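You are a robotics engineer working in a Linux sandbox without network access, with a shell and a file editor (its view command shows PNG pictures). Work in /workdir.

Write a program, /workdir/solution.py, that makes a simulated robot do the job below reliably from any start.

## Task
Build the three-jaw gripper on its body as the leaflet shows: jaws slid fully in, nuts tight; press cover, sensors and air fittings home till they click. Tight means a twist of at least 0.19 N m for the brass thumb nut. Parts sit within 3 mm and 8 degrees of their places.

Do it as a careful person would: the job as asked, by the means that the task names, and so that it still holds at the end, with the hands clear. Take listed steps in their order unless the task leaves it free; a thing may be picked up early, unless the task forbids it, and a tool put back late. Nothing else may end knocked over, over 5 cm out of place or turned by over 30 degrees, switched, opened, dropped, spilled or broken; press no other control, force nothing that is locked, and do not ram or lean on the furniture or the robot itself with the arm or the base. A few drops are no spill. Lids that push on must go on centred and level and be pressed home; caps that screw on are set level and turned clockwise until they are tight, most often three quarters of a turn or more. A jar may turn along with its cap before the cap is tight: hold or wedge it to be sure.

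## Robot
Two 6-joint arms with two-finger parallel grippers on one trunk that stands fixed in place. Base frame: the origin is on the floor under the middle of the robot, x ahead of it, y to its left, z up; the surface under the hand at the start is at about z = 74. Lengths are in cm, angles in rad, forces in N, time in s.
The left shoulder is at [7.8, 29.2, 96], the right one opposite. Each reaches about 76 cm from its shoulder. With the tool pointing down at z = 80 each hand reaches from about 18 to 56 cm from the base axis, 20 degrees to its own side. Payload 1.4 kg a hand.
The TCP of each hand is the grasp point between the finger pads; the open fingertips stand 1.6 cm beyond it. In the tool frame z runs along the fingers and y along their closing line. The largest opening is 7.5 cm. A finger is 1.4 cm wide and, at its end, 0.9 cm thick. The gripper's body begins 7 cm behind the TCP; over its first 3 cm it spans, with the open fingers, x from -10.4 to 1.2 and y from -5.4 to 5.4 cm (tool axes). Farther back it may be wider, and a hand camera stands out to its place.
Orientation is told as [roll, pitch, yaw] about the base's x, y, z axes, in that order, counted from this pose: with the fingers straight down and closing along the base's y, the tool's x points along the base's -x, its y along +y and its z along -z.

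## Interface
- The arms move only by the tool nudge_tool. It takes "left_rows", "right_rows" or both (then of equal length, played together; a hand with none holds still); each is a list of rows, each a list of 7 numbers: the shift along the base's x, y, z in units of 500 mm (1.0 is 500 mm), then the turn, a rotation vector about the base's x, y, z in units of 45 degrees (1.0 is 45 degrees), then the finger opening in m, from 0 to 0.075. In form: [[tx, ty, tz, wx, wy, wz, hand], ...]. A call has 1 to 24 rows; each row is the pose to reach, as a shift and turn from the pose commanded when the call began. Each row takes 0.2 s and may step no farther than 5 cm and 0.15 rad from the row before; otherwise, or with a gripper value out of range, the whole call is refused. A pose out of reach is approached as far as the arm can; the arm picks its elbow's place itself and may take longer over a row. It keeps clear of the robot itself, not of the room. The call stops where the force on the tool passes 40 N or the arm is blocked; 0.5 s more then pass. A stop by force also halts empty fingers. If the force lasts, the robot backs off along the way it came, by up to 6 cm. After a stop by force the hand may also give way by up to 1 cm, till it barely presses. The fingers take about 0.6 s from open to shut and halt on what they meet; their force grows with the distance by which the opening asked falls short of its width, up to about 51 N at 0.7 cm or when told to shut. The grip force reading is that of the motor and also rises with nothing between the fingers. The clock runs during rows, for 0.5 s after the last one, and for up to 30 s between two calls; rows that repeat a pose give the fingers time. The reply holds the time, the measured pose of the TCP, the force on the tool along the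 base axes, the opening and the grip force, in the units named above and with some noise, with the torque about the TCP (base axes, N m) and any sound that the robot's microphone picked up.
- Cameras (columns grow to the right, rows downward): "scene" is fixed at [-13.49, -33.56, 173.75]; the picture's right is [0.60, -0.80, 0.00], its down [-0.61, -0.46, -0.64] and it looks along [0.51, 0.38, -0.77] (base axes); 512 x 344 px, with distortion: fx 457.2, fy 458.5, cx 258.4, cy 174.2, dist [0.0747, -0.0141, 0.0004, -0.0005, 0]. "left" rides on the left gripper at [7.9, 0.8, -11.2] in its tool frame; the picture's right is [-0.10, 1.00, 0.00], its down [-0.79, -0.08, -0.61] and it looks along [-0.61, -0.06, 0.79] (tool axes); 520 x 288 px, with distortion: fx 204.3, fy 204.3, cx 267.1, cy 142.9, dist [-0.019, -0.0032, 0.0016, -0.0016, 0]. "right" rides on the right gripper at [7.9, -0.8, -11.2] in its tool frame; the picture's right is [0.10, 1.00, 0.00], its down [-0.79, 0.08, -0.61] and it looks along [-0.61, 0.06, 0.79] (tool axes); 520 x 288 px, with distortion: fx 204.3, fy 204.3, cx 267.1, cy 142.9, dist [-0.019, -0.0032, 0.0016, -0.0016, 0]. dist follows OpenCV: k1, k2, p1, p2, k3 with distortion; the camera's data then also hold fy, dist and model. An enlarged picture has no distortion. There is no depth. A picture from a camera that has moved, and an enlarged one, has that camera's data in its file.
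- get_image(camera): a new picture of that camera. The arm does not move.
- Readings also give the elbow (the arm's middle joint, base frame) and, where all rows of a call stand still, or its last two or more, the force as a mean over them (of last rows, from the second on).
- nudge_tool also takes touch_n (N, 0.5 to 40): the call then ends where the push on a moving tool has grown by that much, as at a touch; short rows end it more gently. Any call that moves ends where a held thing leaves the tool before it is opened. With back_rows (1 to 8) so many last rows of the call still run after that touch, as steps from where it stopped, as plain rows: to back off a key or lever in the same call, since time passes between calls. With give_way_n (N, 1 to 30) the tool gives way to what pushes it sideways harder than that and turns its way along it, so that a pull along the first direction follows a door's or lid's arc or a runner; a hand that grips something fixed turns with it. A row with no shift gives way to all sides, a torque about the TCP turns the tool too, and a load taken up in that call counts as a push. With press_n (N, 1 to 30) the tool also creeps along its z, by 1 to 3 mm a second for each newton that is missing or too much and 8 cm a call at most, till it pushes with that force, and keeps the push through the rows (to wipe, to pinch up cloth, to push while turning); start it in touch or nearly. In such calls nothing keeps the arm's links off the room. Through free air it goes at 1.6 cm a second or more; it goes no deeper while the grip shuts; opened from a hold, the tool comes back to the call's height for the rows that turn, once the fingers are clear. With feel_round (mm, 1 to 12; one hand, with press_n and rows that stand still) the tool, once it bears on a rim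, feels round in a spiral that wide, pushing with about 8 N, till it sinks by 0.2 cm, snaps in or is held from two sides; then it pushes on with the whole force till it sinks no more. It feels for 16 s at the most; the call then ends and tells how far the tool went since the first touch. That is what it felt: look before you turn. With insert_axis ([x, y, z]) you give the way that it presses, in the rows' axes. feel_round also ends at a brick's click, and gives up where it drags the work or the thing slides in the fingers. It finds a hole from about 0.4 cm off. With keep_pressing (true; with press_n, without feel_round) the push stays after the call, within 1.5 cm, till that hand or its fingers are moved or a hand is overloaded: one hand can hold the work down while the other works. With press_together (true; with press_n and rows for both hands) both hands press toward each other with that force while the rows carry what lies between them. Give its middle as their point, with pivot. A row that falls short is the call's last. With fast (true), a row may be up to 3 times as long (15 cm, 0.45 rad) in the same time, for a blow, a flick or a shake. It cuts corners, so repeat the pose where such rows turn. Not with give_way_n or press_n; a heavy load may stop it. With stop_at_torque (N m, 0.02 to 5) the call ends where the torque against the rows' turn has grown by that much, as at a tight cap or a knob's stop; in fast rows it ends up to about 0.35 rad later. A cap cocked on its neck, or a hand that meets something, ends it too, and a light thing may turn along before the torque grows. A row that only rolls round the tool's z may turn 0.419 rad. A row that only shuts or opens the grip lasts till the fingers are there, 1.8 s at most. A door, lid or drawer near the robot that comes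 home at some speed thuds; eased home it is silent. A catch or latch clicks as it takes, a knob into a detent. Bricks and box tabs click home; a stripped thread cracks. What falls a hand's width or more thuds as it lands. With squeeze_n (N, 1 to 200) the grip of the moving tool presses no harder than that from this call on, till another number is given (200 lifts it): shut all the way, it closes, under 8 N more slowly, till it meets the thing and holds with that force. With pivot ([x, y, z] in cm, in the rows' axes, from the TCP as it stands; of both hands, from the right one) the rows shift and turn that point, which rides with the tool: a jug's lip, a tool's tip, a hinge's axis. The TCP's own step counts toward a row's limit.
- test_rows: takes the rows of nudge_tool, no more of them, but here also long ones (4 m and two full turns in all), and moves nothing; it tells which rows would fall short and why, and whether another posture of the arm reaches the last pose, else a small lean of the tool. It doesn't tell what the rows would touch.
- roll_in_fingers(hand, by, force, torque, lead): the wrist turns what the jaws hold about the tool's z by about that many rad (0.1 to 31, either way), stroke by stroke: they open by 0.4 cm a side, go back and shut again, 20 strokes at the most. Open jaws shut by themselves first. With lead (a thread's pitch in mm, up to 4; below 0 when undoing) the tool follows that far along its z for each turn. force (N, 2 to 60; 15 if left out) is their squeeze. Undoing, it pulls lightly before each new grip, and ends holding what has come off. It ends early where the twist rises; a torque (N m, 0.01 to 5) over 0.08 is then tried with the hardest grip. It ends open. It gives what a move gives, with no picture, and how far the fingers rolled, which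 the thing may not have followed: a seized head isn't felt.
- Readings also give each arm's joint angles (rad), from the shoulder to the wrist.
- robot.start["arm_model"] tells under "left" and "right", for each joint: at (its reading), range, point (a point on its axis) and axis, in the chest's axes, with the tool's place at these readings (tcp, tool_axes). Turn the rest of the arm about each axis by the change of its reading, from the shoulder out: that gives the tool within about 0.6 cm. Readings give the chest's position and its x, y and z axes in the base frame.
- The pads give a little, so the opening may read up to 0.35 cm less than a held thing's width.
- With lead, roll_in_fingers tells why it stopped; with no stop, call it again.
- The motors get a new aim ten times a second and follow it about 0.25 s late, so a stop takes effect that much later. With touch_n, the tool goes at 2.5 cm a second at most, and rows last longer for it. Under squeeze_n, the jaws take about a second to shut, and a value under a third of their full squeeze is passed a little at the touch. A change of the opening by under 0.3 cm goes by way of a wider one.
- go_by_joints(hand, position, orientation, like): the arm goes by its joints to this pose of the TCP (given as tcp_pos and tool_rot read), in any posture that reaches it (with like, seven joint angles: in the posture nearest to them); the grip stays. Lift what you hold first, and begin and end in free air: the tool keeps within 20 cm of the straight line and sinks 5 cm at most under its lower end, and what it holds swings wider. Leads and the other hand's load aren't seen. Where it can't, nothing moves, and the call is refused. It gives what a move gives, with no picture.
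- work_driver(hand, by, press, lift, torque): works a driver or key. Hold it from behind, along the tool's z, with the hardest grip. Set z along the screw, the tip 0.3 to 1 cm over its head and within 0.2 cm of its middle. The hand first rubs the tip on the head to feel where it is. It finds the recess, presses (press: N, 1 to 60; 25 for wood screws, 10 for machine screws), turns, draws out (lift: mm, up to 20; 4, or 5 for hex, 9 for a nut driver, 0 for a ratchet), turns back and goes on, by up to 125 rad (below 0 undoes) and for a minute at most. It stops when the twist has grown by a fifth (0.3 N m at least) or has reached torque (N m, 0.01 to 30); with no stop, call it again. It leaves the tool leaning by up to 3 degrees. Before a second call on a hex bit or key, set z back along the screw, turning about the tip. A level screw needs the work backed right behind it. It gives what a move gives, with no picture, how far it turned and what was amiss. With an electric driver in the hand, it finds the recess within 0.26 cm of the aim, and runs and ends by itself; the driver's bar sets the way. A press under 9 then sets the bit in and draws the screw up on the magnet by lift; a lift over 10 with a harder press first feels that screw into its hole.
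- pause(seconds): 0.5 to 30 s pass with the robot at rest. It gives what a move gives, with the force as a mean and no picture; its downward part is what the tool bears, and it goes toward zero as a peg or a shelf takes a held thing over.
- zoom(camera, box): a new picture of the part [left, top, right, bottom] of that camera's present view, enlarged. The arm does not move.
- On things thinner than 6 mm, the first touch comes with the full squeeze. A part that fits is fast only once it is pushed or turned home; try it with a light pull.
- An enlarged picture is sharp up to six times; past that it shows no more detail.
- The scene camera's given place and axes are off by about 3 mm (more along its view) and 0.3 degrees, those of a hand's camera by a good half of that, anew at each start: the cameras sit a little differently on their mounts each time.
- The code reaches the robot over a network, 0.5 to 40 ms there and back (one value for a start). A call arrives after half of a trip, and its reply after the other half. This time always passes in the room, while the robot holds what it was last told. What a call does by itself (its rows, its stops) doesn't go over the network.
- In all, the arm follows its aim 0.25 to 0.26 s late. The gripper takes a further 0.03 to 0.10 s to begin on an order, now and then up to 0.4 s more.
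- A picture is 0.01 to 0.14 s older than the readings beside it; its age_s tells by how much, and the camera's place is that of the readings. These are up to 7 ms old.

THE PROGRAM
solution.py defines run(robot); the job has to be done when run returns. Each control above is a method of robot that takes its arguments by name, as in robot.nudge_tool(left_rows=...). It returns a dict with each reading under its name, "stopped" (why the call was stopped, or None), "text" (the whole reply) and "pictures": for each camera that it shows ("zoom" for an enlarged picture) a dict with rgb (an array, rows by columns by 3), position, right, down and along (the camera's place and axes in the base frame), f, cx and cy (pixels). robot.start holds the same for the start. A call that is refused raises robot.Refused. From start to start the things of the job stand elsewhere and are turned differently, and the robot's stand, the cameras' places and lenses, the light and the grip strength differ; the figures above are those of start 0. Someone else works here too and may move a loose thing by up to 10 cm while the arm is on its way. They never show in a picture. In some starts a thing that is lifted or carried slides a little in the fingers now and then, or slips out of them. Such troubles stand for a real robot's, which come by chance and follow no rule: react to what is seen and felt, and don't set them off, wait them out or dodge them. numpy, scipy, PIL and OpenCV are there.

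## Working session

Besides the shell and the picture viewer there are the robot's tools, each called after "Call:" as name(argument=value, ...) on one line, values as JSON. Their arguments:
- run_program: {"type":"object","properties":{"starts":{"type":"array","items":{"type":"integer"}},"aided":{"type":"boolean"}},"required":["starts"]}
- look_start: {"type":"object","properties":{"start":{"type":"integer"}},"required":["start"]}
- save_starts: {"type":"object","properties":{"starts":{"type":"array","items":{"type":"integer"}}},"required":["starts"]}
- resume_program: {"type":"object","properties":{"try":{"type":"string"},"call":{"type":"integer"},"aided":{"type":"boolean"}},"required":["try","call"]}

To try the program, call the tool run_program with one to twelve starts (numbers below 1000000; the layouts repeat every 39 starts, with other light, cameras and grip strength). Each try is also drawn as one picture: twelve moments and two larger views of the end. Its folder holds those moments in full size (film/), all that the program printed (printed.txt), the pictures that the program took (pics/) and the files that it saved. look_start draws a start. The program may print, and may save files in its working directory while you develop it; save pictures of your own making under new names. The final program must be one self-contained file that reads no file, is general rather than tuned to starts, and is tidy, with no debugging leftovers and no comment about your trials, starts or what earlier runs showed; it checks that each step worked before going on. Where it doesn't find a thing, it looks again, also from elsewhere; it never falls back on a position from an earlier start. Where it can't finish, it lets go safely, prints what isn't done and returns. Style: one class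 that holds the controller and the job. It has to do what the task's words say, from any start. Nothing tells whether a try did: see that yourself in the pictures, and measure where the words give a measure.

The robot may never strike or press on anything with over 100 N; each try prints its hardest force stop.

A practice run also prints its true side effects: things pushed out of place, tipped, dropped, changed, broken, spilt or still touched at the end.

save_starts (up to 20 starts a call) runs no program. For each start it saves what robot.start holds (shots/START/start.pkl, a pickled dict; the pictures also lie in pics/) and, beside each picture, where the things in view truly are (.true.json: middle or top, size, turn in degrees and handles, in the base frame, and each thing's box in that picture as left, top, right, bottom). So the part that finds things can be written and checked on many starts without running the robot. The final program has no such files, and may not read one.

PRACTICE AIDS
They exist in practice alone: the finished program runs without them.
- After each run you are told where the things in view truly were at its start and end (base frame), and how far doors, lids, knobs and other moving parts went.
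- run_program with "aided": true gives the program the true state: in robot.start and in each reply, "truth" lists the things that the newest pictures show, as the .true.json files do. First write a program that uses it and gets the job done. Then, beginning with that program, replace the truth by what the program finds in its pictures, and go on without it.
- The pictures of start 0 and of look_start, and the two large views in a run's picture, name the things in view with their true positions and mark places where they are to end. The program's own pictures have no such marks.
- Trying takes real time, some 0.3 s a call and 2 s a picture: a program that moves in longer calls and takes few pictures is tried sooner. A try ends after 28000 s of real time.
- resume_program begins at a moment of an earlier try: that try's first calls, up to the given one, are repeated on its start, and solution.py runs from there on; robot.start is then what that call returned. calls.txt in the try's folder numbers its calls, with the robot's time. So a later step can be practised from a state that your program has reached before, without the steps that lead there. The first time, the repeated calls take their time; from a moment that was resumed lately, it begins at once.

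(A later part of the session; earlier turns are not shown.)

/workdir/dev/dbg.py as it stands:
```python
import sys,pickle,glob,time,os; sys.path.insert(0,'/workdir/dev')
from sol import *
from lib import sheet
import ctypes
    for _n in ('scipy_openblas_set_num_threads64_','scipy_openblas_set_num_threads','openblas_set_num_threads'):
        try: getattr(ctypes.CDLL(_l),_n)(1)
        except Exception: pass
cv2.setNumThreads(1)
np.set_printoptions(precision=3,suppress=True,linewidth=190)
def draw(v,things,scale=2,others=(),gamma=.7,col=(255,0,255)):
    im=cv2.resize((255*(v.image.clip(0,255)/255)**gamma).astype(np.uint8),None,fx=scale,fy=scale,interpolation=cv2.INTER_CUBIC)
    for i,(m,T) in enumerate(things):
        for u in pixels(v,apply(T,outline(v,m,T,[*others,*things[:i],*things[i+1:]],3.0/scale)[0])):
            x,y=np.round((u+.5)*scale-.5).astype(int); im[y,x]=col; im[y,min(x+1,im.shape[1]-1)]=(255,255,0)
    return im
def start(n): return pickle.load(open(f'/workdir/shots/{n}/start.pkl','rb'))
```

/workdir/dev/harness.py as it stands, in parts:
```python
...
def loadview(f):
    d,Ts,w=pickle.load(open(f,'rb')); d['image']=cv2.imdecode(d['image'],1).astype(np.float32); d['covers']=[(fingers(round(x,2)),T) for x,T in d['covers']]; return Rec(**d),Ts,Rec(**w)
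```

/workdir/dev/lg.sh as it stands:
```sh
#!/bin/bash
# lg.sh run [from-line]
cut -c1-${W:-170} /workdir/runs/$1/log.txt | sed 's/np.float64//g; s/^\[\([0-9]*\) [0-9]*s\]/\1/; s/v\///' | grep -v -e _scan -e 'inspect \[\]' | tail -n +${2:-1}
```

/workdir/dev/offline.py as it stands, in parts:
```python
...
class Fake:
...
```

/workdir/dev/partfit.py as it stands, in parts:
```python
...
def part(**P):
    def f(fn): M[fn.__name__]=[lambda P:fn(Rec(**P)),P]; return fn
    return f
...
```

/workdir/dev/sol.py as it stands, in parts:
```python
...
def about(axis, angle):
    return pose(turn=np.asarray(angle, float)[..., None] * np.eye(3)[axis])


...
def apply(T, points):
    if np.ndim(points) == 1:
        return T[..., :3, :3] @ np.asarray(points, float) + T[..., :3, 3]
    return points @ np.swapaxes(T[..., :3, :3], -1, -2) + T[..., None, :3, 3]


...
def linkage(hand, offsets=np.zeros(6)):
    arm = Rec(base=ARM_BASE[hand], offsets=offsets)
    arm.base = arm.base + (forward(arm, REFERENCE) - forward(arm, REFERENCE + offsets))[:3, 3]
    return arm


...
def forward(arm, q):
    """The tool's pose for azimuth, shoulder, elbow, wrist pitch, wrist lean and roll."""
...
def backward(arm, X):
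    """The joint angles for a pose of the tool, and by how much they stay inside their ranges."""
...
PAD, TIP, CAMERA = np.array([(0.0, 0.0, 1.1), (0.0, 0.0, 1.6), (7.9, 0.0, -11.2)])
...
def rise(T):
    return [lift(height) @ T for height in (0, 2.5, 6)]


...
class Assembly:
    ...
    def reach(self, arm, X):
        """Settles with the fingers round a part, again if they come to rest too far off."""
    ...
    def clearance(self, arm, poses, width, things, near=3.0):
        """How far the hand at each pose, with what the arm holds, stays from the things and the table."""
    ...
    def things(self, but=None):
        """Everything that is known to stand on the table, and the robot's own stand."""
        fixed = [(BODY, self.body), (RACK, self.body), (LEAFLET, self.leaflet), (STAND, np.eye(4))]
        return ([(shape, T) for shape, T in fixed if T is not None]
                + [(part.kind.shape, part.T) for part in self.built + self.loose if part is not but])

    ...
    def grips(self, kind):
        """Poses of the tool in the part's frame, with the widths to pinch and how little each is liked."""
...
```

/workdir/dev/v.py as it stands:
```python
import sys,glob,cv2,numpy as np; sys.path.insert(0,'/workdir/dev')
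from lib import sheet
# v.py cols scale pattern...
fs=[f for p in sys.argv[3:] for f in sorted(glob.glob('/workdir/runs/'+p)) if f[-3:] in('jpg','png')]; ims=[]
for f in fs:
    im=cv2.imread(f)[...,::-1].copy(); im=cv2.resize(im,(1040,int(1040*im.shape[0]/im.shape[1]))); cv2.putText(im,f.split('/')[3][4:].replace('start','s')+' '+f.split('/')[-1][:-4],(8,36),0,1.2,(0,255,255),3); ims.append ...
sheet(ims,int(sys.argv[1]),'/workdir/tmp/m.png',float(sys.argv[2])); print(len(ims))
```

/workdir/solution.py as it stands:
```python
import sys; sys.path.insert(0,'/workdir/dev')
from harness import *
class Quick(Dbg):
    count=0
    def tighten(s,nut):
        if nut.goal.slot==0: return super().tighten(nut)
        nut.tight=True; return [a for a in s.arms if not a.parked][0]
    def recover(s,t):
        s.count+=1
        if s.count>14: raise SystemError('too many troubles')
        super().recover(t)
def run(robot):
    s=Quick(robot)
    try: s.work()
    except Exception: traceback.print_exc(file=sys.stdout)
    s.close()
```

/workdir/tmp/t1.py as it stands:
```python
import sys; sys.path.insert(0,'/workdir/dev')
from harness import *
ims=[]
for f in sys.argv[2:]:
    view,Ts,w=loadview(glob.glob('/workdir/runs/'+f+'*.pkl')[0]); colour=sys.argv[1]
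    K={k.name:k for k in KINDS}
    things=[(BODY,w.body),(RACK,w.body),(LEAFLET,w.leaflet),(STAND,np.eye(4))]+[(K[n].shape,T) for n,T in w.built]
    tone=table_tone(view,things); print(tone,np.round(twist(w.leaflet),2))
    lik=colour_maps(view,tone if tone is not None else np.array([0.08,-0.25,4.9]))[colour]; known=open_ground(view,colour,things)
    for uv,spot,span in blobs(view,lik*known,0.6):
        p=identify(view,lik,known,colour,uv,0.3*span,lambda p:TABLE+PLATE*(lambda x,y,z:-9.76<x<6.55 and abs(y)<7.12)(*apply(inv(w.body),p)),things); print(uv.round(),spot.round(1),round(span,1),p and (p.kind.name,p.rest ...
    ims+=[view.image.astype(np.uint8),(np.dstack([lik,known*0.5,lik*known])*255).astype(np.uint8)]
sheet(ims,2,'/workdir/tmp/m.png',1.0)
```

```bash
cd /workdir; python3 dev/v.py 3 0.5 '036_start71/v/034_*' '036_start55/v/047_*' '036_start55/v/318_*' '036_start46/v/027_*' '036_start46/v/400_*' '036_start66/v/020_*' '036_start66/v/047_*' '036_start66/v/44[3-9]_insp*' '036_start66/v/45[0-9]_insp*' | tail -1
```

```text
20
```

View /workdir/tmp/m.png

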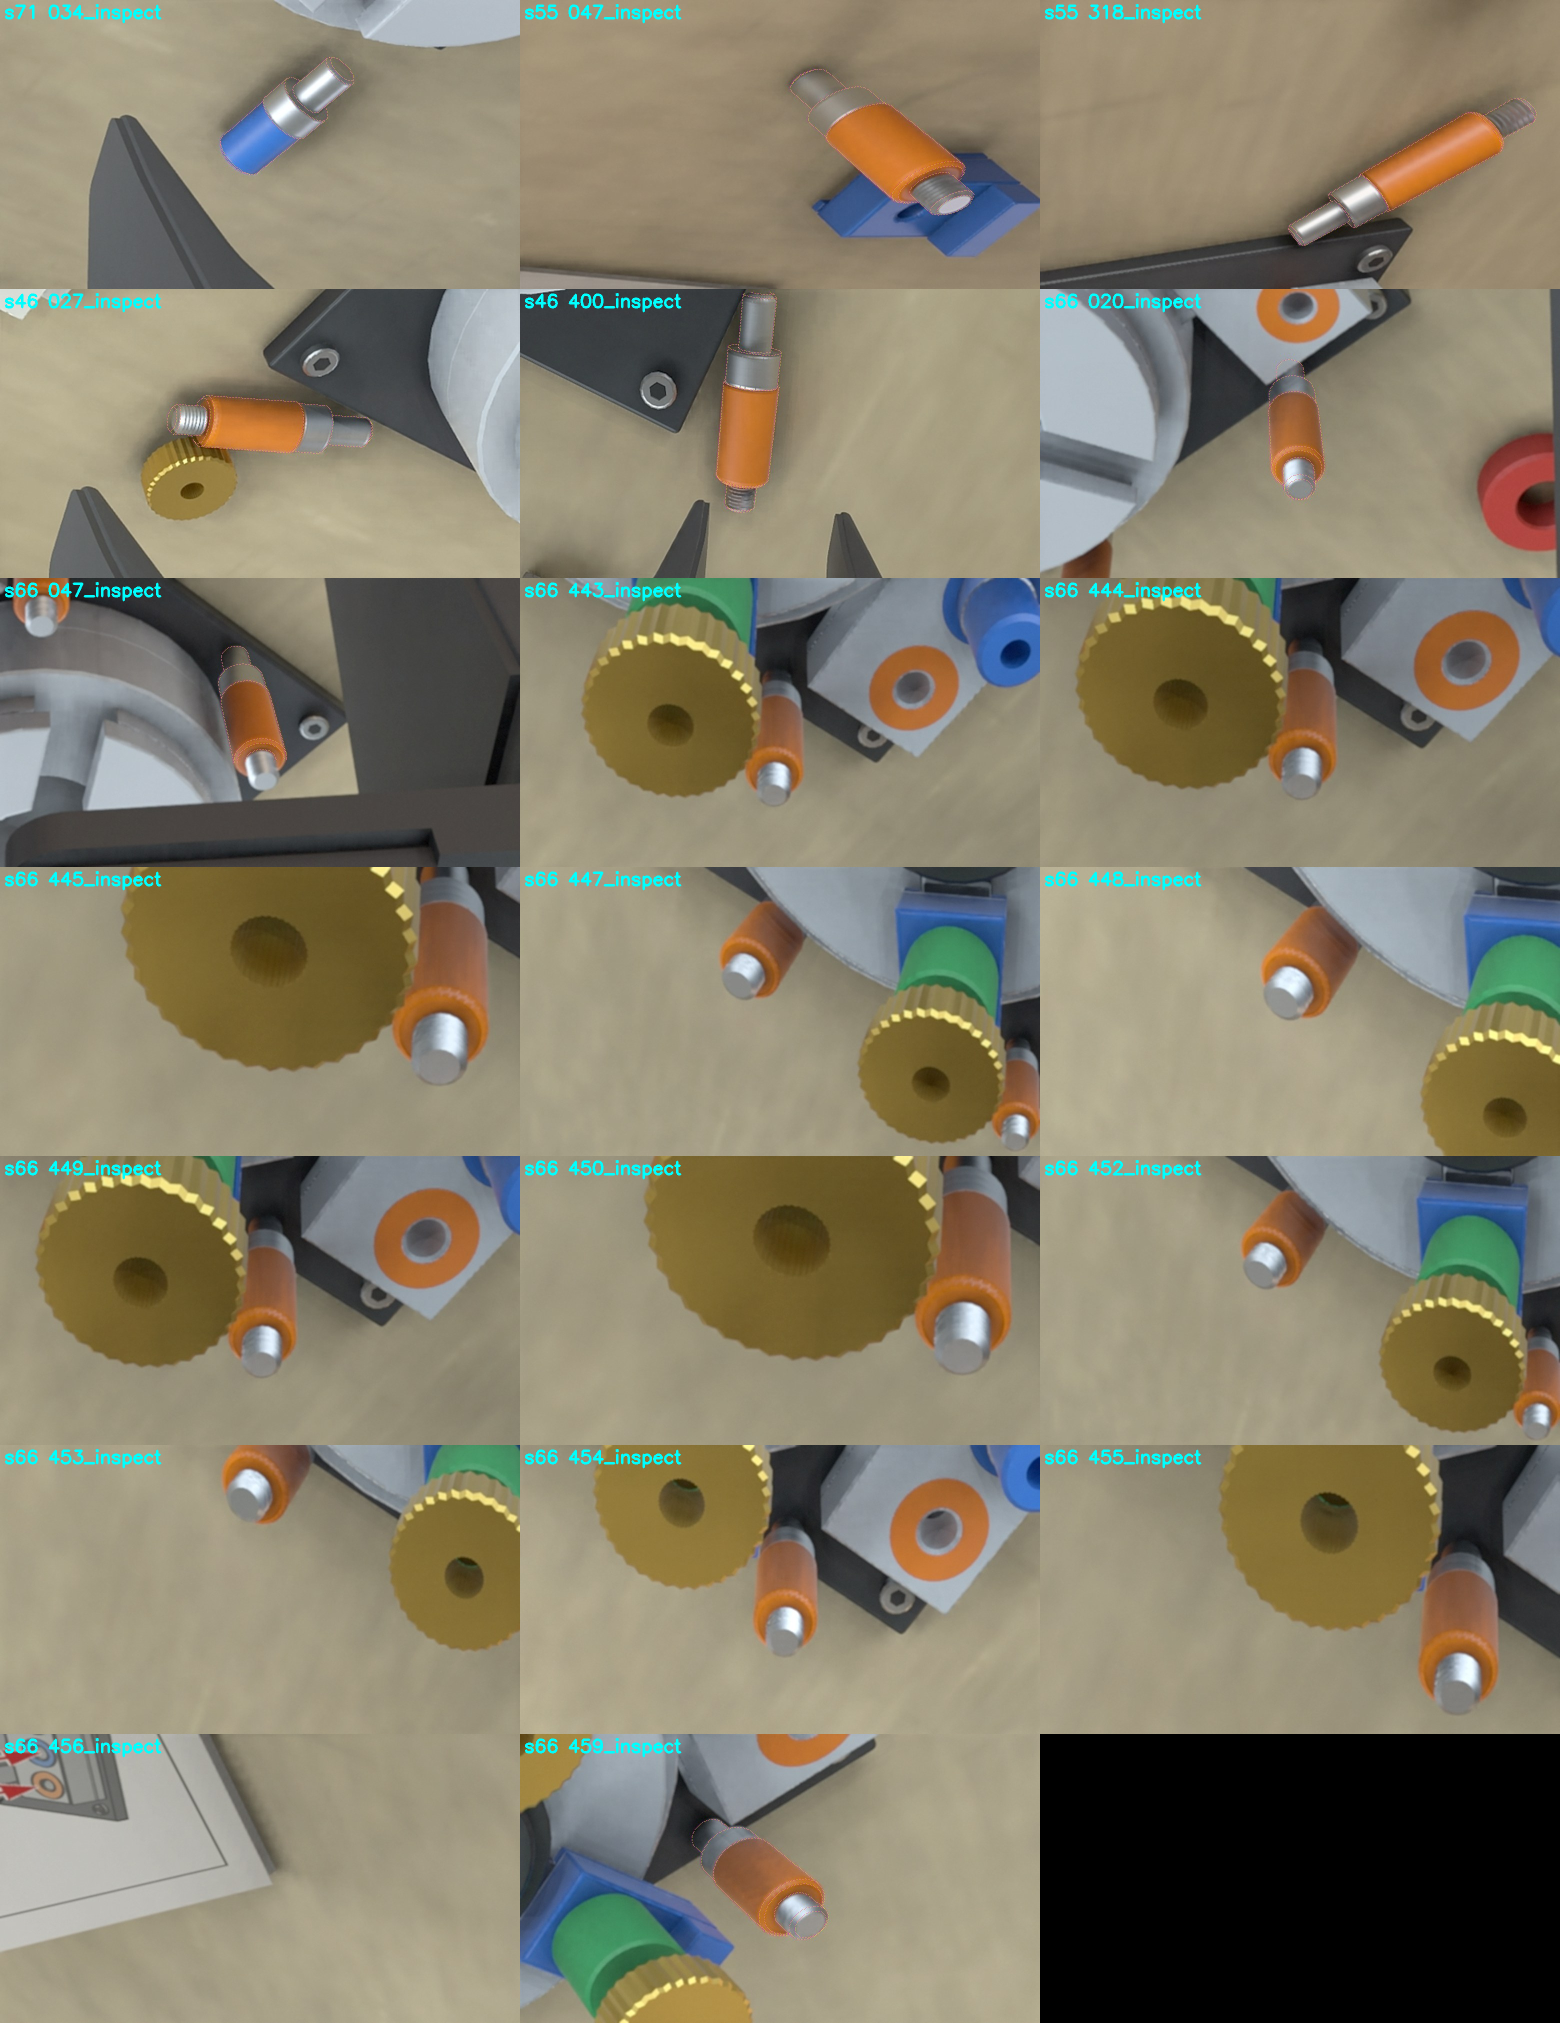

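```bash
cd /workdir; cat > dev/case.py <<'E'
from offline import *
K={k.name:k for k in KINDS}
def case(f,kind=None,built=True):
    view,Ts,w=loadview(glob.glob('/workdir/runs/'+f+'*.pkl')[0]); s=Assembly(Fake(0)); s.body,s.leaflet=w.body,w.leaflet
    s.built=[Rec(kind=K[n],T=T) for n,T in w.built] if built else []
    s.field=cv2.convexHull(np.float32([(25,-35),(62,-35),(62,40),(25,40)]))
    s.loose=[Rec(kind=K[kind],T=Ts[0])] if kind else []
    return s,view
def why(s,part):
    kind=part.kind; grips=s.grips(kind); things=s.things(part)
    spins=about(2,np.arange(0,2*np.pi,np.pi/18) if kind.axial else np.zeros(1))
    poses=np.array(rise(part.T))[:,None,None]@spins[None,None]@grips.poses[None,:,None]
    level=(np.abs(poses[0,...,2,1])<.3)&(poses[0,...,2,2]<0); reach=np.array([backward(a,poses)[1].min(0) for a in s.arms])
    print('at',part.T[:3,3].round(2),'axis',part.T[:3,2].round(2),'level',level.sum(),'reach',[(level&(r>.08)).sum() for r in reach],'best reach',[r[level].max().round(2) for r in reach])
    out=[]
    for g,k in np.argwhere(level&(reach.max(0)>.08)):
        X=poses[0,g,k][None]; w=grips.widths[g]+1.2
        out.append((s.clearance(None,X,w,things,1.5)[0],s.clearance(None,X,w,[],1.5)[0],np.degrees(np.arcsin(-X[0,2,0])),X[0,2,1],reach[:,g,k].max()))
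    print(np.round(sorted(out,reverse=True)[:5],2))
if __name__=='__main__':
    for f,k in zip(sys.argv[1::2],sys.argv[2::2]):
        s,v=case(f,k); why(s,s.loose[0])
E
cd dev; python3 case.py 036_start71/v/034_ fitting 036_start55/v/318_ sensor 036_start46/v/400_ sensor 036_start46/v/269_ sensor; cd ..; python3 tmp/t1.py orange 036_start66/v/443_ 036_start66/v/447_ 036_start66/v/454_
```

```text
at [52.28  5.13 74.59] axis [ 1.   -0.03 -0.02] level 57 reach [np.int64(0), np.int64(0)] best reach [np.float64(-0.55), np.float64(-0.39)]
[]
at [ 32.77 -12.45  74.57] axis [-0.8  -0.6   0.01] level 76 reach [np.int64(7), np.int64(4)] best reach [np.float64(0.44), np.float64(0.55)]
[[-0.34  0.44 -9.24  0.07  0.21]
 [-1.2   0.11 -8.97  0.24  0.42]
 [-1.67  0.09 -5.54  0.28  0.55]
 [-1.71  0.15 -5.58 -0.24  0.53]
 [-1.71  0.42 -5.7   0.1   0.53]]
at [45.56  7.01 74.44] axis [ 0.38 -0.92 -0.01] level 57 reach [np.int64(0), np.int64(30)] best reach [np.float64(-0.17), np.float64(0.47)]
[[ -0.21   0.13  45.84  -0.     0.29]
 [ -0.23   0.33 -10.84   0.     0.23]
 [ -0.31  -0.22  44.94  -0.18   0.47]
 [ -0.4   -0.02 -10.68   0.18   0.32]
 [ -0.86  -0.65 -27.84   0.     0.29]]
at [46.53  6.81 74.62] axis [ 0.39 -0.92  0.01] level 57 reach [np.int64(0), np.int64(28)] best reach [np.float64(-0.22), np.float64(0.42)]
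[[  0.09   0.62  -9.59  -0.     0.15]
 [ -0.3   -0.3  -26.59  -0.     0.22]
 [ -0.36   0.27  -9.44   0.17   0.35]
 [ -0.5    0.06  43.74  -0.17   0.42]
 [ -0.6   -0.6  -31.59  -0.     0.22]]
[ 0.061 -0.231  4.793] [63.19 -4.22 74.   -0.   -0.    0.17]
[253. 168.] [32.3  3.5 75.2] 2.8 ('sensor', 0, 0.23, array([33.2,  1.9, 74.8]))
[ 0.06  -0.228  4.899] [63.19 -4.22 74.   -0.   -0.    0.17]
[236.  82.] [41.8  3.4 75.2] 2.8 ('sensor', 0, 0.18, array([41.1,  1.6, 74.9]))
[495. 234.] [32.4  3.4 75.2] 2.7 ('sensor', 0, 0.23, array([33.4,  1.8, 74.8]))
[ 0.064 -0.233  4.947] [63.19 -4.22 74.   -0.   -0.    0.17]
[260. 153.] [32.8  2.9 75.2] 2.6 ('sensor', 0, 0.2, array([33.5,  1.5, 75. ]))
```

View /workdir/tmp/m.png

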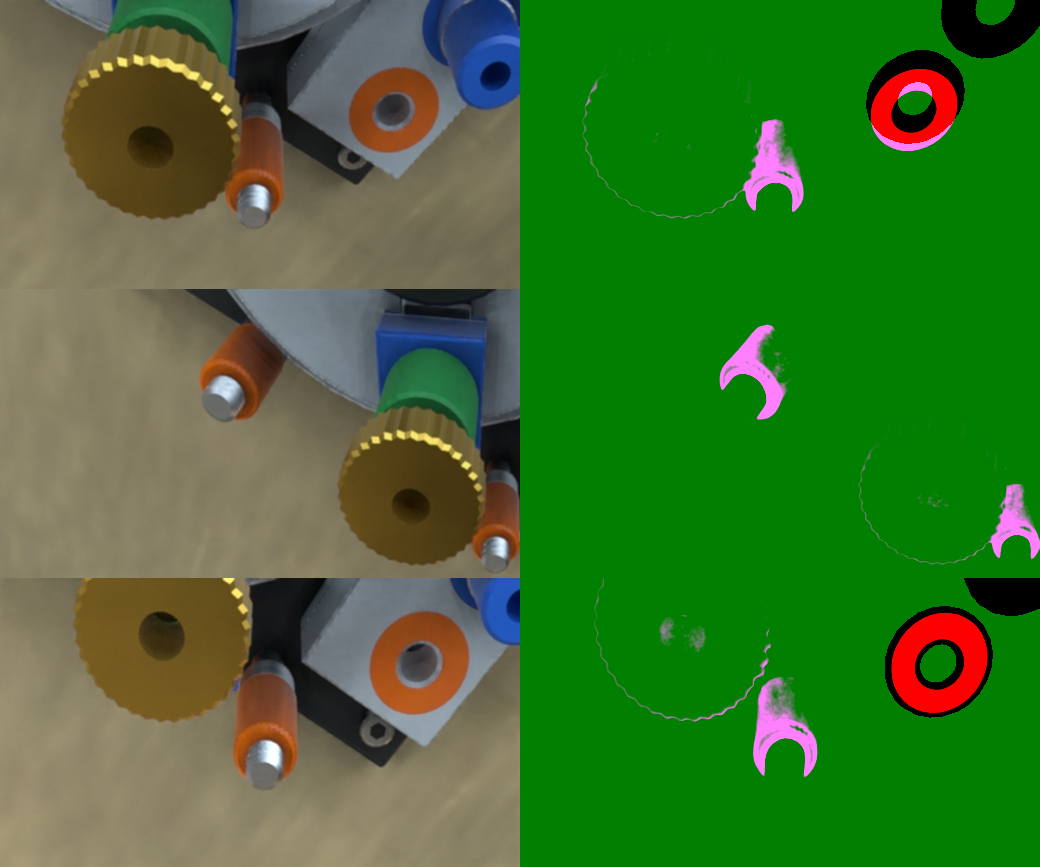

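```bash
cd /workdir; W=150 dev/lg.sh 036_start74 | awk '$1>=465 && $1<=512' | head -40; echo; W=150 dev/lg.sh 036_start77 | awk '$1>=108 && $1<=160' | head -30
```

```text
465 235_body 0.787 [ 0.063  0.013  0.139 -0.007 -0.004  0.005]
465 236_stack 0.744 [ 0.162 -0.048 -0.006 -0.     0.     0.   ]
465 237_done sleeve 0.868 [ 0.02  -0.038 -0.022 -0.007 -0.001  0.   ]
465 STEP DONE sleeve
465 shut in sensor 3.302 3.302
465 plan nut ((0.6841723345019453), 'right', array([ 36.157, -20.549,  74.166]), array([37.255,  1.668, 83.904]))
471 240_inspect [('nut', 0, 0.63)]
475 241_between 0.55 [ 0.077 -0.218 -0.165] [ 0.001  0.001 -0.003]
477 reach [ 0.011 -0.038 -0.115]
478 242_between 0.57 [-0.044  0.031  0.053] [ 0.001 -0.    -0.011]
479 gripped nut right 2.36 2.4 pitch 16.456
481 243_held 0.676 0.673 [ 0.01  -0.008  0.003 -0.003  0.003  0.181] [ 0.021 -0.008  0.915]
481 bring 0.304 [37.255  1.668 83.904]
483 244_held 0.64 0.648 [-0.022 -0.002  0.015 -0.001  0.002 -0.023] [ 0.038 -0.01   0.895]
484 245_body 0.61 [-0.09  -0.009  0.028 -0.007  0.006 -0.001]
484 246_stack 0.673 [ 0.191 -0.045  0.001 -0.002  0.001  0.017]
486 247_held 0.642 0.632 [-0.014 -0.001  0.012 -0.001  0.001 -0.005] [ 0.047 -0.011  0.879]
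487 248_body 0.593 [-0.126 -0.014  0.054 -0.005  0.008 -0.   ]
487 249_stack 0.744 [ 0.188 -0.06  -0.007  0.002  0.     0.005]
488 dip (0, 0) [ 0.206 -0.22  -0.174]
489 250_held 0.664 0.69 [-0.017  0.001  0.013 -0.     0.001 -0.013] [ 0.06  -0.01   0.862]
490 251_body 0.612 [-0.186  0.01   0.024 -0.004  0.006 -0.009]
490 252_stack 0.838 [ 0.177 -0.042 -0.017  0.002  0.002  0.005]
490 perch [ 0.201 -0.126  0.757]
495 253_body 0.7 [-0.046  0.022  0.178 -0.005 -0.002  0.007]
495 254_stack 0.667 [ 0.167  0.015 -0.001  0.001  0.001 -0.008]
495 255_done nut 0.225 [-0.02  -0.04  -0.026  0.002  0.003 -0.   ]
498 256_body 0.727 [-0.06  -0.083  0.049 -0.005 -0.001 -0.   ]
498 257_stack 0.774 [ 0.158 -0.014 -0.003  0.    -0.002  0.006]
498 258_done nut 0.209 [-0.035 -0.02  -0.086  0.005 -0.003  0.   ]
500 259_body 0.692 [-0.048 -0.083  0.163 -0.016 -0.001  0.007]
500 260_stack 0.697 [ 0.16   0.021 -0.003  0.001  0.001 -0.011]
500 261_done nut 0.262 [-0.016 -0.024 -0.034 -0.002 -0.007 -0.   ]
500 TROUBLE the nut is not in its place
504 plan nut ((0.6869268654619097), 'right', array([ 51.642, -12.773,  73.946]), array([37.255,  1.668, 83.904]))
511 266_inspect [('nut', 0, 0.56)]

108 068_body 0.698 [-0.23  -0.097  0.039 -0.002  0.004 -0.   ]
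108 069_done ring 0.658 [-0.061  0.018  0.128 -0.007 -0.015 -0.   ]
108 STEP DONE ring
108 plan piston ((1.4830493041998856), 'left', array([41.207,  9.582, 73.893]), array([44.051, -5.061, 77.55 ]))
112 071_inspect [('piston', 0, 0.56)]
116 072_between 0.533 [-0.184 -0.176  0.101] [ 0.003 -0.001 -0.008]
118 reach [ 0.063 -0.047  0.021]
119 073_between 0.554 [0.029 0.027 0.078] [ 0.004 -0.001 -0.007]
120 gripped piston left 1.06 1.18 pitch 18.818
122 074_held 0.558 0.571 [ 0.118 -0.025 -0.14   0.     0.     0.001] [-0.105 -0.025  1.225]
122 bring 0.604 [44.051 -5.061 77.55 ]
123 TROUBLE the left arm was stopped: stopped in row 13 (left hand): the held thing left the tool; the commanded pose is now the measured one
139 084_inspect [('cover', 1, 0.42)]
149 092_inspect [('piston', 1, 0.34)]
149 plan piston None
149 TROUBLE no piston is found that can be gripped
```

```bash
cd /workdir; W=190 dev/lg.sh 036_start52 | awk '($1>=275 && $1<=304) || ($1>=355 && $1<=368) || ($1>=400 && $1<=430)' | head -70
```

```text
285 141_inspect [('jaw', 0, 0.65)]
289 142_between 0.792 [-0.206  0.074 -0.388] [ 0.    -0.    -0.002]
291 reach [ 0.162  0.004 -0.114]
292 143_between 0.67 [-0.068 -0.147  0.085] [ 0.    -0.002 -0.013]
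293 gripped jaw left 0.41 0.6 pitch 41.717
295 144_held 0.562 0.562 [ 0.09  -2.025  1.204 -0.001 -0.129  0.1  ] [-0.87  -2.025 -0.005]
296 145_held 0.635 0.635 [ 0.296 -1.542  0.176 -0.084  0.317 -0.285] [-0.338 -1.542  0.898]
296 TROUBLE the jaw is not recognised in the fingers
296 bring 0.255 [44.   36.64 74.  ]
302 TROUBLE in recovery the left arm was stopped: stopped in row 3 (left hand): the force on the tool passed its limit at 40 N (the readings are from after the stop); the commanded po
355 171_body 0.629 [-0.043  0.235  0.006  0.004  0.     0.007]
355 172_done jaw 0.707 [-0.002  0.045 -0.047 -0.002  0.012  0.008]
355 STEP DONE jaw
355 plan cover ((3.3669823291151793), 'right', array([38.877, 13.06 , 74.246]), array([54.065, -0.096, 79.64 ]))
361 175_inspect [('cover', 0, 0.6)]
365 176_between 0.487 [-0.047 -0.174 -0.041] [-0.001  0.009 -0.041]
367 TROUBLE the right arm was stopped: stopped in row 2 (right hand): the force on the tool passed its limit at 40 N (the readings are from after the stop); the commanded pose is now 
400 187_body 0.514 [ 0.07   0.199  0.061  0.013 -0.004 -0.001]
400 188_done cover 0.434 [-0.021 -0.018  0.186 -0.064  0.016  0.   ]
400 STEP DONE cover
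400 plan block ((1.2782476249977155), 'left', array([50.984, 26.052, 73.876]), array([52.153,  3.233, 79.674]))
405 190_inspect [('block', 0, 0.73)]
409 191_between 0.773 [ 0.148 -0.12  -0.101] [-0.     0.006  0.004]
411 reach [1.356 0.624 1.241]
412 reach [1.59  0.521 1.248]
413 reach [1.704 0.514 1.283]
413 TROUBLE the left hand does not get to its place
418 192_inspect [('block', 0, 0.51)]
418 plan block ((1.6122342405703232), 'left', array([64.708, 36.517, 73.827]), array([52.153,  3.233, 79.674]))
423 196_inspect [('block', 0, 0.71)]
427 197_between 0.633 [-0.077 -0.186  0.133] [-0.006  0.002 -0.004]
429 TROUBLE the left arm was stopped: stopped in row 3 (left hand): the force on the tool passed its limit at 40 N (the readings are from after the stop); the commanded pose is now th
```

```bash
cd /workdir; python3 dev/v.py 3 0.5 '036_start74/v/25[0235]_*' '036_start77/v/0[89][24]_insp*' '036_start52/v/14[345]_*' '036_start52/v/176_*' '036_start52/v/19[17]_*' | tail -1; grep -E "^(36[5-7]|42[7-9]|41[01]|30[0-2]) " runs/036_start52/calls.txt | cut -c1-260; head -3 runs/036_start52/calls.txt | cut -c1-200
```

```text
14
300 371.8 s zoom
301 375.7 s nudge_tool
302 376.8 s nudge_tool
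365 455.7 s zoom
366 457.0 s nudge_tool
367 457.9 s nudge_tool
410 512.4 s nudge_tool
411 515.1 s nudge_tool
427 532.3 s zoom
428 533.7 s nudge_tool
429 534.6 s nudge_tool
1 2.2 s nudge_tool
2 4.5 s nudge_tool
3 4.5 s get_image
```

View /workdir/tmp/m.png

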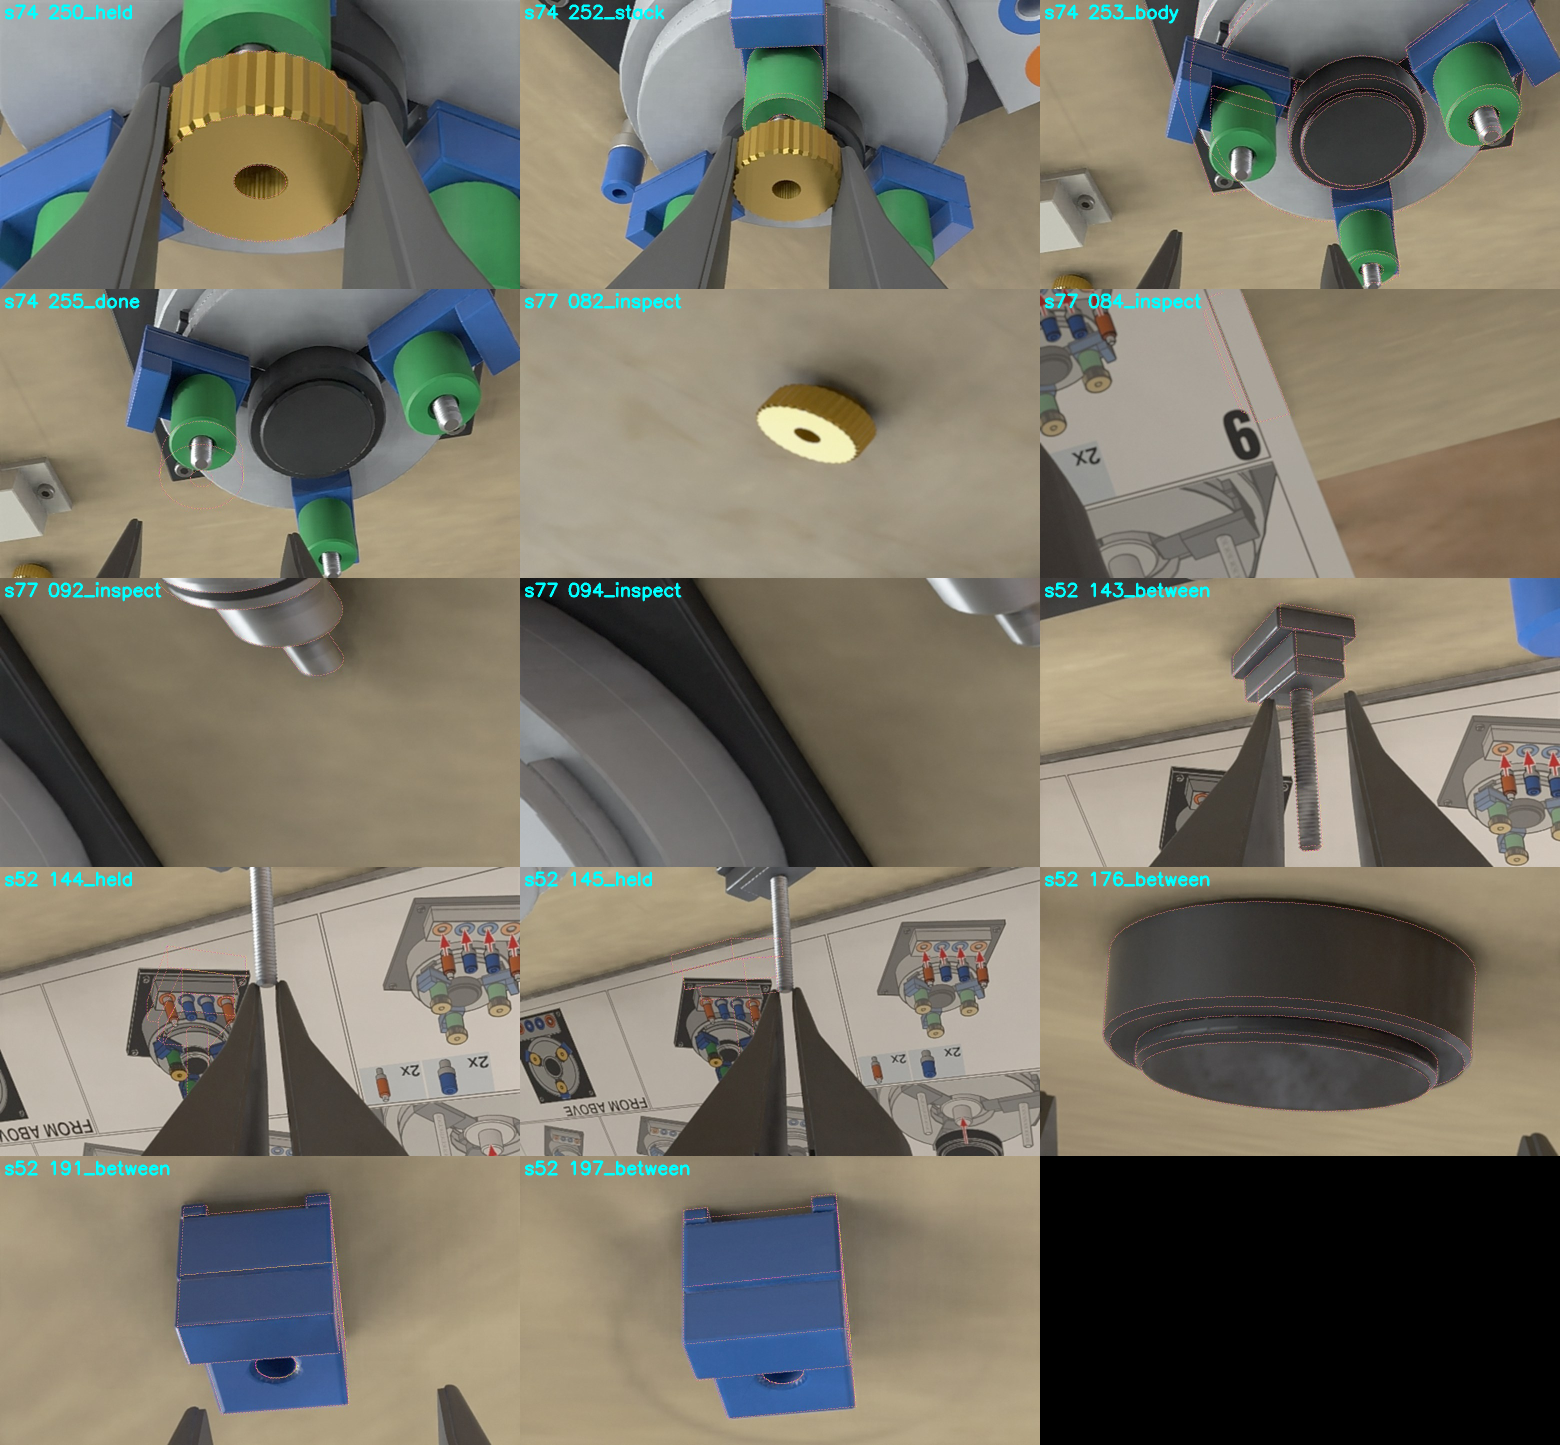

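```bash
cd /workdir; cat > tmp/t4.py <<'E'
import sys; sys.path.insert(0,'/workdir/dev')
from harness import *
np.set_printoptions(linewidth=200,suppress=True,precision=3)
mv,cal,body=pickle.load(open(f'/workdir/runs/{sys.argv[1]}/moves.pkl','rb'))
want=set(map(int,sys.argv[2:]))
for h,q0,J,q,F,M,n in mv:
    if n in want:
        a=linkage(h,cal[h=='right'][2])
        print(n,h,len(J),'aim',J[-1],'q-aim',q-J[-1],'F',F,'pad',apply(forward(a,q),PAD).round(2),'aimpad',apply(forward(a,J[-1]),PAD).round(2))
E
python3 tmp/t4.py 036_start52 364 366 367 408 410 411 412 426 428 429 | cut -c1-230; echo; for r in runs/03[036]_start*; do W=100 dev/lg.sh ${r#runs/} | grep -E "perch|nut is not in its place|nut is not seen" | sed 's/perch//; s/^[0-9]* *//; s/TROUBLE.*/FELL/' | tr -d '\n'; echo; done | grep . | sed 's/  */ /g'
```

```text
364 right 3 aim [ 1.013  0.859  1.418 -2.994 -0.455 -0.466] q-aim [-0.003 -0.011 -0.001 -0.011  0.002 -0.001] F [0.8 1.5 2.2] pad [38.62 12.89 76.8 ] aimpad [38.27 12.56 76.08]
366 right 2 aim [ 1.007  0.886  1.429 -3.032 -0.451 -0.46 ] q-aim [-0.    -0.011  0.003 -0.01  -0.002 -0.004] F [-2.3 -3.3  3.1] pad [38.6  12.49 75.44] aimpad [38.39 12.25 74.82]
367 right 11 aim [ 1.012  0.885  1.422 -3.039 -0.454 -0.465] q-aim [-0.003  0.     0.007 -0.005 -0.    -0.002] F [-0.6  0.6  0.5] pad [38.49 12.53 75.06] aimpad [38.44 12.75 75.21]
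408 left 3 aim [-0.043  0.722  1.444 -2.467 -0.266 -0.664] q-aim [ 0.015  0.01  -0.03   0.006 -0.004 -0.006] F [-0.5  0.5  2.3] pad [50.85 26.54 76.94] aimpad [49.98 25.94 76.63]
410 left 3 aim [-0.05   0.774  1.453 -2.529 -0.261 -0.656] q-aim [ 0.021 -0.018 -0.032  0.029 -0.009 -0.01 ] F [1.4 1.8 7.2] pad [51.1  26.45 75.93] aimpad [50.05 25.67 74.44]
411 left 11 aim [-0.045  0.772  1.449 -2.537 -0.266 -0.662] q-aim [ 0.019 -0.011 -0.03   0.006 -0.011 -0.007] F [-4.4 -0.5  5.5] pad [51.87 26.44 75.94] aimpad [50.51 25.81 74.7 ]
412 left 11 aim [-0.045  0.772  1.449 -2.537 -0.266 -0.662] q-aim [ 0.018 -0.009 -0.031 -0.004 -0.014 -0.004] F [-2.1  0.8  6.7] pad [52.1  26.33 75.95] aimpad [50.51 25.81 74.7 ]
426 left 3 aim [ 0.094  1.123  0.737 -2.365  0.106  0.15 ] q-aim [ 0.009  0.007 -0.047  0.012 -0.004 -0.008] F [4.1 1.5 1.5] pad [64.51 37.2  77.27] aimpad [63.55 36.6  76.24]
428 left 3 aim [ 0.086  1.15   0.765 -2.419  0.114  0.16 ] q-aim [ 0.014  0.013 -0.054  0.019 -0.009 -0.007] F [-6.7  0.3  2.6] pad [64.37 36.98 75.16] aimpad [63.46 36.19 74.31]
429 left 11 aim [ 0.091  1.145  0.761 -2.425  0.108  0.154] q-aim [ 0.008  0.032 -0.054  0.019  0.001 -0.008] F [-0.1  0.6 -0.2] pad [64.34 36.99 74.55] aimpad [63.81 36.44 74.77]

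[ 0.091 -0.012 0.667][0.215 0.067 0.659][0.064 0.027 0.641]FELL[-0.05 -0.105 0.618]
[ 0.067 -0.048 0.643][-0.122 0.158 0.724][-0.083 0.102 0.688][ 0.138 -0.16 0.583][-0.031 0.162 0.709][0.055 0.002 0.647][ 0.058 -0.02 0.579]
[ 0.048 -0.029 0.674][0.031 0.035 0.737][-0.034 -0.021 0.662]
[0.162 0.081 0.68 ][ 0.056 -0.006 0.632][0.032 0.011 0.632][ 0.002 -0.014 0.617]
[0.043 0.008 0.646][0.005 0.023 0.589][-0.047 0.071 0.642]
[0.076 0.008 0.624][0.064 0.019 0.511][ 0.169 -0.059 0.714]
[-0.021 -0.006 0.547][-0.13 0.091 0.707][-0.051 0.055 0.679]
[-0.187 0.06 0.507][0.102 0.01 0.608][-0.023 -0.02 0.601]
[0.184 0.002 0.737][-0.028 0.121 0.669][-0.12 -0.006 0.687]
[-0.009 0.039 0.597][0.087 0.054 0.687][-0.103 0.004 0.666]
[ 0.139 -0.032 0.601][-0.03 0.111 0.639][-0.055 -0.028 0.591]
[ 0.043 -0.063 0.631][ 0.029 -0.015 0.597][-0.146 -0.025 0.665]
[ 0.033 -0.03 0.626][-0.03 0.072 0.639][-0.016 -0.078 0.677]
[ 0.201 -0.126 0.757]FELL[ 0.112 -0.015 0.637][0.008 0.066 0.629]
```

```bash
cd /workdir; python3 tmp/t4.py 036_start52 $(seq 297 312) $(seq 368 376) $(seq 430 437) | cut -c1-130; grep -h "go_by_joints" -r dev/*.py tmp/*.py runs/0*/solution.py 2>/dev/null | sort | uniq -c | head -5
```

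```text
297 left 15 aim [ 0.393  0.503  1.648 -2.273 -0.725 -1.37 ] q-aim [ 0.002 -0.004 -0.022  0.023  0.017 -0.007] F [-0.2 -0.8  3. ] p
301 left 14 aim [ 0.388  0.611  1.699 -2.447 -0.719 -1.364] q-aim [ 0.005 -0.047 -0.026  0.008 -0.071  0.004] F [-3.  -0.9  9.4] p
302 left 4 aim [ 0.388  0.651  1.712 -2.485 -0.719 -1.364] q-aim [ 0.006 -0.052 -0.034  0.033 -0.083  0.004] F [-0.2 -0.9 -0.6] pa
303 left 1 aim [ 0.394  0.599  1.678 -2.453 -0.803 -1.36 ] q-aim [-0.    -0.002  0.003 -0.004  0.     0.002] F [ 0.  -0.3 -1.6] pa
304 left 2 aim [ 0.394  0.599  1.678 -2.453 -0.803 -1.36 ] q-aim [-0.001 -0.002  0.001  0.004  0.     0.003] F [ 0.9 -0.1 -1. ] pa
305 left 6 aim [ 0.388  0.472  1.612 -2.272 -0.799 -1.352] q-aim [ 0.     0.005  0.001 -0.006 -0.003  0.007] F [ 3.5  3.2 -2.8] pa
308 left 10 aim [-0.612  0.512  1.204 -1.703  0.006  0.027] q-aim [ 0.012 -0.007 -0.014  0.015  0.002 -0.025] F [-2.6  2.6 -1.8] p
368 right 1 aim [ 1.009  0.885  1.428 -3.044 -0.455 -0.467] q-aim [ 0.     0.    -0.001  0.001 -0.001 -0.001] F [-1.1 -0.4  0. ] p
369 right 2 aim [ 1.009  0.885  1.428 -3.044 -0.455 -0.467] q-aim [ 0.     0.    -0.001  0.001 -0.001 -0.001] F [-0.7  0.2 -0.3] p
370 right 5 aim [ 1.01   0.752  1.405 -2.901 -0.46  -0.474] q-aim [-0.004  0.022  0.01  -0.01   0.007  0.004] F [ 0.3  0.8 -4. ] p
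372 right 1 aim [ 1.01   0.752  1.405 -2.901 -0.46  -0.474] q-aim [-0.003  0.022  0.01  -0.011  0.006  0.005] F [ 0.4 -0.5 -2.6] p
373 right 9 aim [ 0.907  0.925  0.959 -2.319 -0.    -0.007] q-aim [ 0.01  -0.008 -0.016  0.011 -0.013 -0.016] F [1.1 1.4 2.1] pad 
376 right 4 aim [ 0.83   0.727  1.511 -3.068  0.245  0.214] q-aim [ 0.002  0.022 -0.014  0.012 -0.012 -0.008] F [ 5.4  5.8 -2.6] p
430 left 1 aim [ 0.099  1.177  0.706 -2.406  0.109  0.145] q-aim [ 0.  0. -0. -0. -0. -0.] F [ 0.1  0.6 -0.5] pad [64.34 37.   74.
431 left 2 aim [ 0.099  1.177  0.706 -2.406  0.109  0.145] q-aim [-0.    -0.     0.002 -0.002  0.002  0.   ] F [ 0.1 -0.2  0.2] pa
432 left 5 aim [ 0.095  1.089  0.643 -2.27   0.117  0.148] q-aim [ 0.005  0.021  0.016 -0.009 -0.004 -0.003] F [ 3.   0.5 -3.3] pa
434 left 1 aim [ 0.095  1.089  0.643 -2.27   0.117  0.148] q-aim [ 0.003  0.021  0.016 -0.009 -0.004 -0.003] F [ 1.1  0.1 -3.2] pa
435 left 19 aim [ 0.139  1.115  0.565 -1.612 -0.415 -1.692] q-aim [ 0.001  0.012 -0.04   0.031  0.01   0.002] F [-13.5  -2.8  -1.1
```

```bash
cd /workdir; python3 tmp/t4.py 036_start52 $(seq 308 408) | grep left | cut -c1-135 | awk '{print}' | cut -d' ' -f1-30 | sed 's/  */ /g' | head -40
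```

```text
308 left 10 aim [-0.612 0.512 1.204 -1.703 0.006 0.027] q-aim [ 0.012 -0.007 -0.014 0.015 0.002 -0.025] F [-2.6 2.6 -1.8] pad
313 left 5 aim [-0.373 0.742 0.938 -2.079 0.013 0.01 ] q-aim [ 0.003 -0.011 -0.01 0.03 0.007 -0.006] F [-12. 
315 left 7 aim [ 0.079 0.25 1.545 -1.795 -0.006 0.031] q-aim [-0.007 0.023 -0.035 0.014 0.016 -0.008] F [7.8 0.3 0.5] pad
321 left 1 aim [ 0.079 0.25 1.545 -1.795 -0.006 0.031] q-aim [-0.008 0.023 -0.034 0.013 0.018 -0.007] F [-0.1 -0.7 0.1]
322 left 10 aim [ 0.023 0.377 1.655 -2.24 0.4 1.043] q-aim [ 0.006 0.008 -0.049 0.043 -0.004 -0.012] F [-3.7
325 left 4 aim [-0.003 0.378 1.797 -2.502 0.701 1.058] q-aim [ 0.01 -0.003 -0.038 0.032 -0.006 -0.013] F [2. 0.1 2.8] pad
327 left 3 aim [ 0.002 0.44 1.836 -2.604 0.695 1.052] q-aim [ 0.008 -0.001 -0.041 0.042 -0.001 -0.006] F [ 0.6 -0.1 
329 left 5 aim [ 0.009 0.544 1.881 -2.755 0.691 1.044] q-aim [ 0.001 -0.01 -0.037 0.052 0.004 0.002] F [1.7 0.1
330 left 11 aim [ 0.004 0.545 1.877 -2.767 0.694 1.05 ] q-aim [ 0.004 0.004 -0.025 0.042 0.004 -0.003] F [-1.7 -0.9
331 left 11 aim [ 0.004 0.545 1.877 -2.767 0.694 1.05 ] q-aim [ 0.001 -0.001 -0.016 0.021 -0.002 -0. ] F [-2.7
332 left 11 aim [ 0.004 0.545 1.877 -2.767 0.694 1.05 ] q-aim [ 0.002 0.004 -0.012 0.015 -0.002 -0. ] F
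334 left 2 aim [ 0.005 0.547 1.872 -2.759 0.693 1.05 ] q-aim [-0.001 0.002 -0.005 0.004 0. 0.
335 left 3 aim [-0.003 0.399 1.815 -2.571 0.698 1.058] q-aim [ 0.004 0.013 0.013 -0.002 -0.003 -0.004] F [-2.8 2.8 -3.5] pad
337 left 16 aim [-0.532 1.079 0.652 -2.456 0.175 0.188] q-aim [ 0. 0.014 -0.047 0.04 0. 
340 left 13 aim [-0.524 1.103 0.664 -2.504 0.175 0.201] q-aim [ 0.002 0.014 -0. -0.004 -0.004 -0.001] F [-5.2 2.7
343 left 11 aim [-0.523 1.1 0.674 -2.509 0.166 0.189] q-aim [ 0.003 0.011 -0.003 -0. -0.003 -0.001] F [-1.7
344 left 12 aim [-0.529 1.078 0.718 -2.529 0.17 0.193] q-aim [ 0.005 0.01 0.002 -0.009 -0.004 -0.003] F [ 3.6 -1.9
345 left 3 aim [-0.537 1.121 0.743 -2.518 0.168 0.201] q-aim [ 0.01 -0.034 -0.013 -0.037 -0.001 -0.01 ] F [ 5.9 -2.2 5.9]
346 left 4 aim [-0.549 1.049 0.822 -2.538 0.166 0.209] q-aim [ 0.013 -0.001 -0.02 -0.048 0.004 -0.009] F [13.9 -7.3 0.5] pad
348 left 5 aim [-0.56 0.975 0.935 -2.603 0.151 0.197] q-aim [ 0.011 0.013 -0.023 -0.025 0.015 0.002] F [ 8.9 -4.2
349 left 5 aim [-0.572 0.929 1.022 -2.643 0.171 0.218] q-aim [ 0.014 0.012 -0.016 -0.044 0.008 -0.005] F [ 8. -3.7 -1.
350 left 11 aim [-0.571 0.945 1.019 -2.617 0.156 0.214] q-aim [ 0.012 -0.006 -0.011 -0.061 0.016 -0.003] F [ 3. -0.7 0.3]
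351 left 1 aim [-0.563 0.937 1.014 -2.641 0.153 0.219] q-aim [ 0.006 0.002 -0.005 -0.037 0.02 -0.007] F [ 1.6 -0.8 
352 left 1 aim [-0.554 0.941 1.013 -2.672 0.168 0.22 ] q-aim [-0. -0.003 -0.002 -0.011 0.007 -0.006] F [ 1.3 -1.
353 left 2 aim [-0.554 0.941 1.013 -2.672 0.168 0.22 ] q-aim [-0.001 -0.003 -0.002 -0.009 0.008 -0.005] F [ 3.9 -2.1 0.4] pad
354 left 5 aim [-0.55 0.861 0.934 -2.542 0.181 0.221] q-aim [ 0.002 0.015 0.016 -0.012 -0.009 -0.007] F [-3.4 1.9 -2.3]
357 left 19 aim [ 0.889 0.212 1.334 -1.747 -0.003 0.01 ] q-aim [-0.001 0.026 -0.024 -0.009 0.002 0.007] F [4.2 4.6 1.7] pad
401 left 1 aim [ 0.889 0.212 1.334 -1.747 -0.003 0.01 ] q-aim [ 0.001 0.027 -0.023 -0.008 0.003 0.005] F [-0.6 -0.3 
403 left 15 aim [-0.047 0.679 1.391 -2.376 -0.259 -0.665] q-aim [ 0.022 0.001 -0.027 0.011 -0.001 -0.003] F [2. 0.3 3. ] pad [51.2
406 left 1 aim [-0.048 0.642 1.413 -2.383 -0.272 -0.67 ] q-aim [ 0.02 0.033 -0.015 0.001 0.001 0. ] F
408 left 3 aim [-0.043 0.722 1.444 -2.467 -0.266 -0.664] q-aim [ 0.015 0.01 -0.03 0.006 -0.004 -0.006] F [-0.5 0.5 2.3]
```

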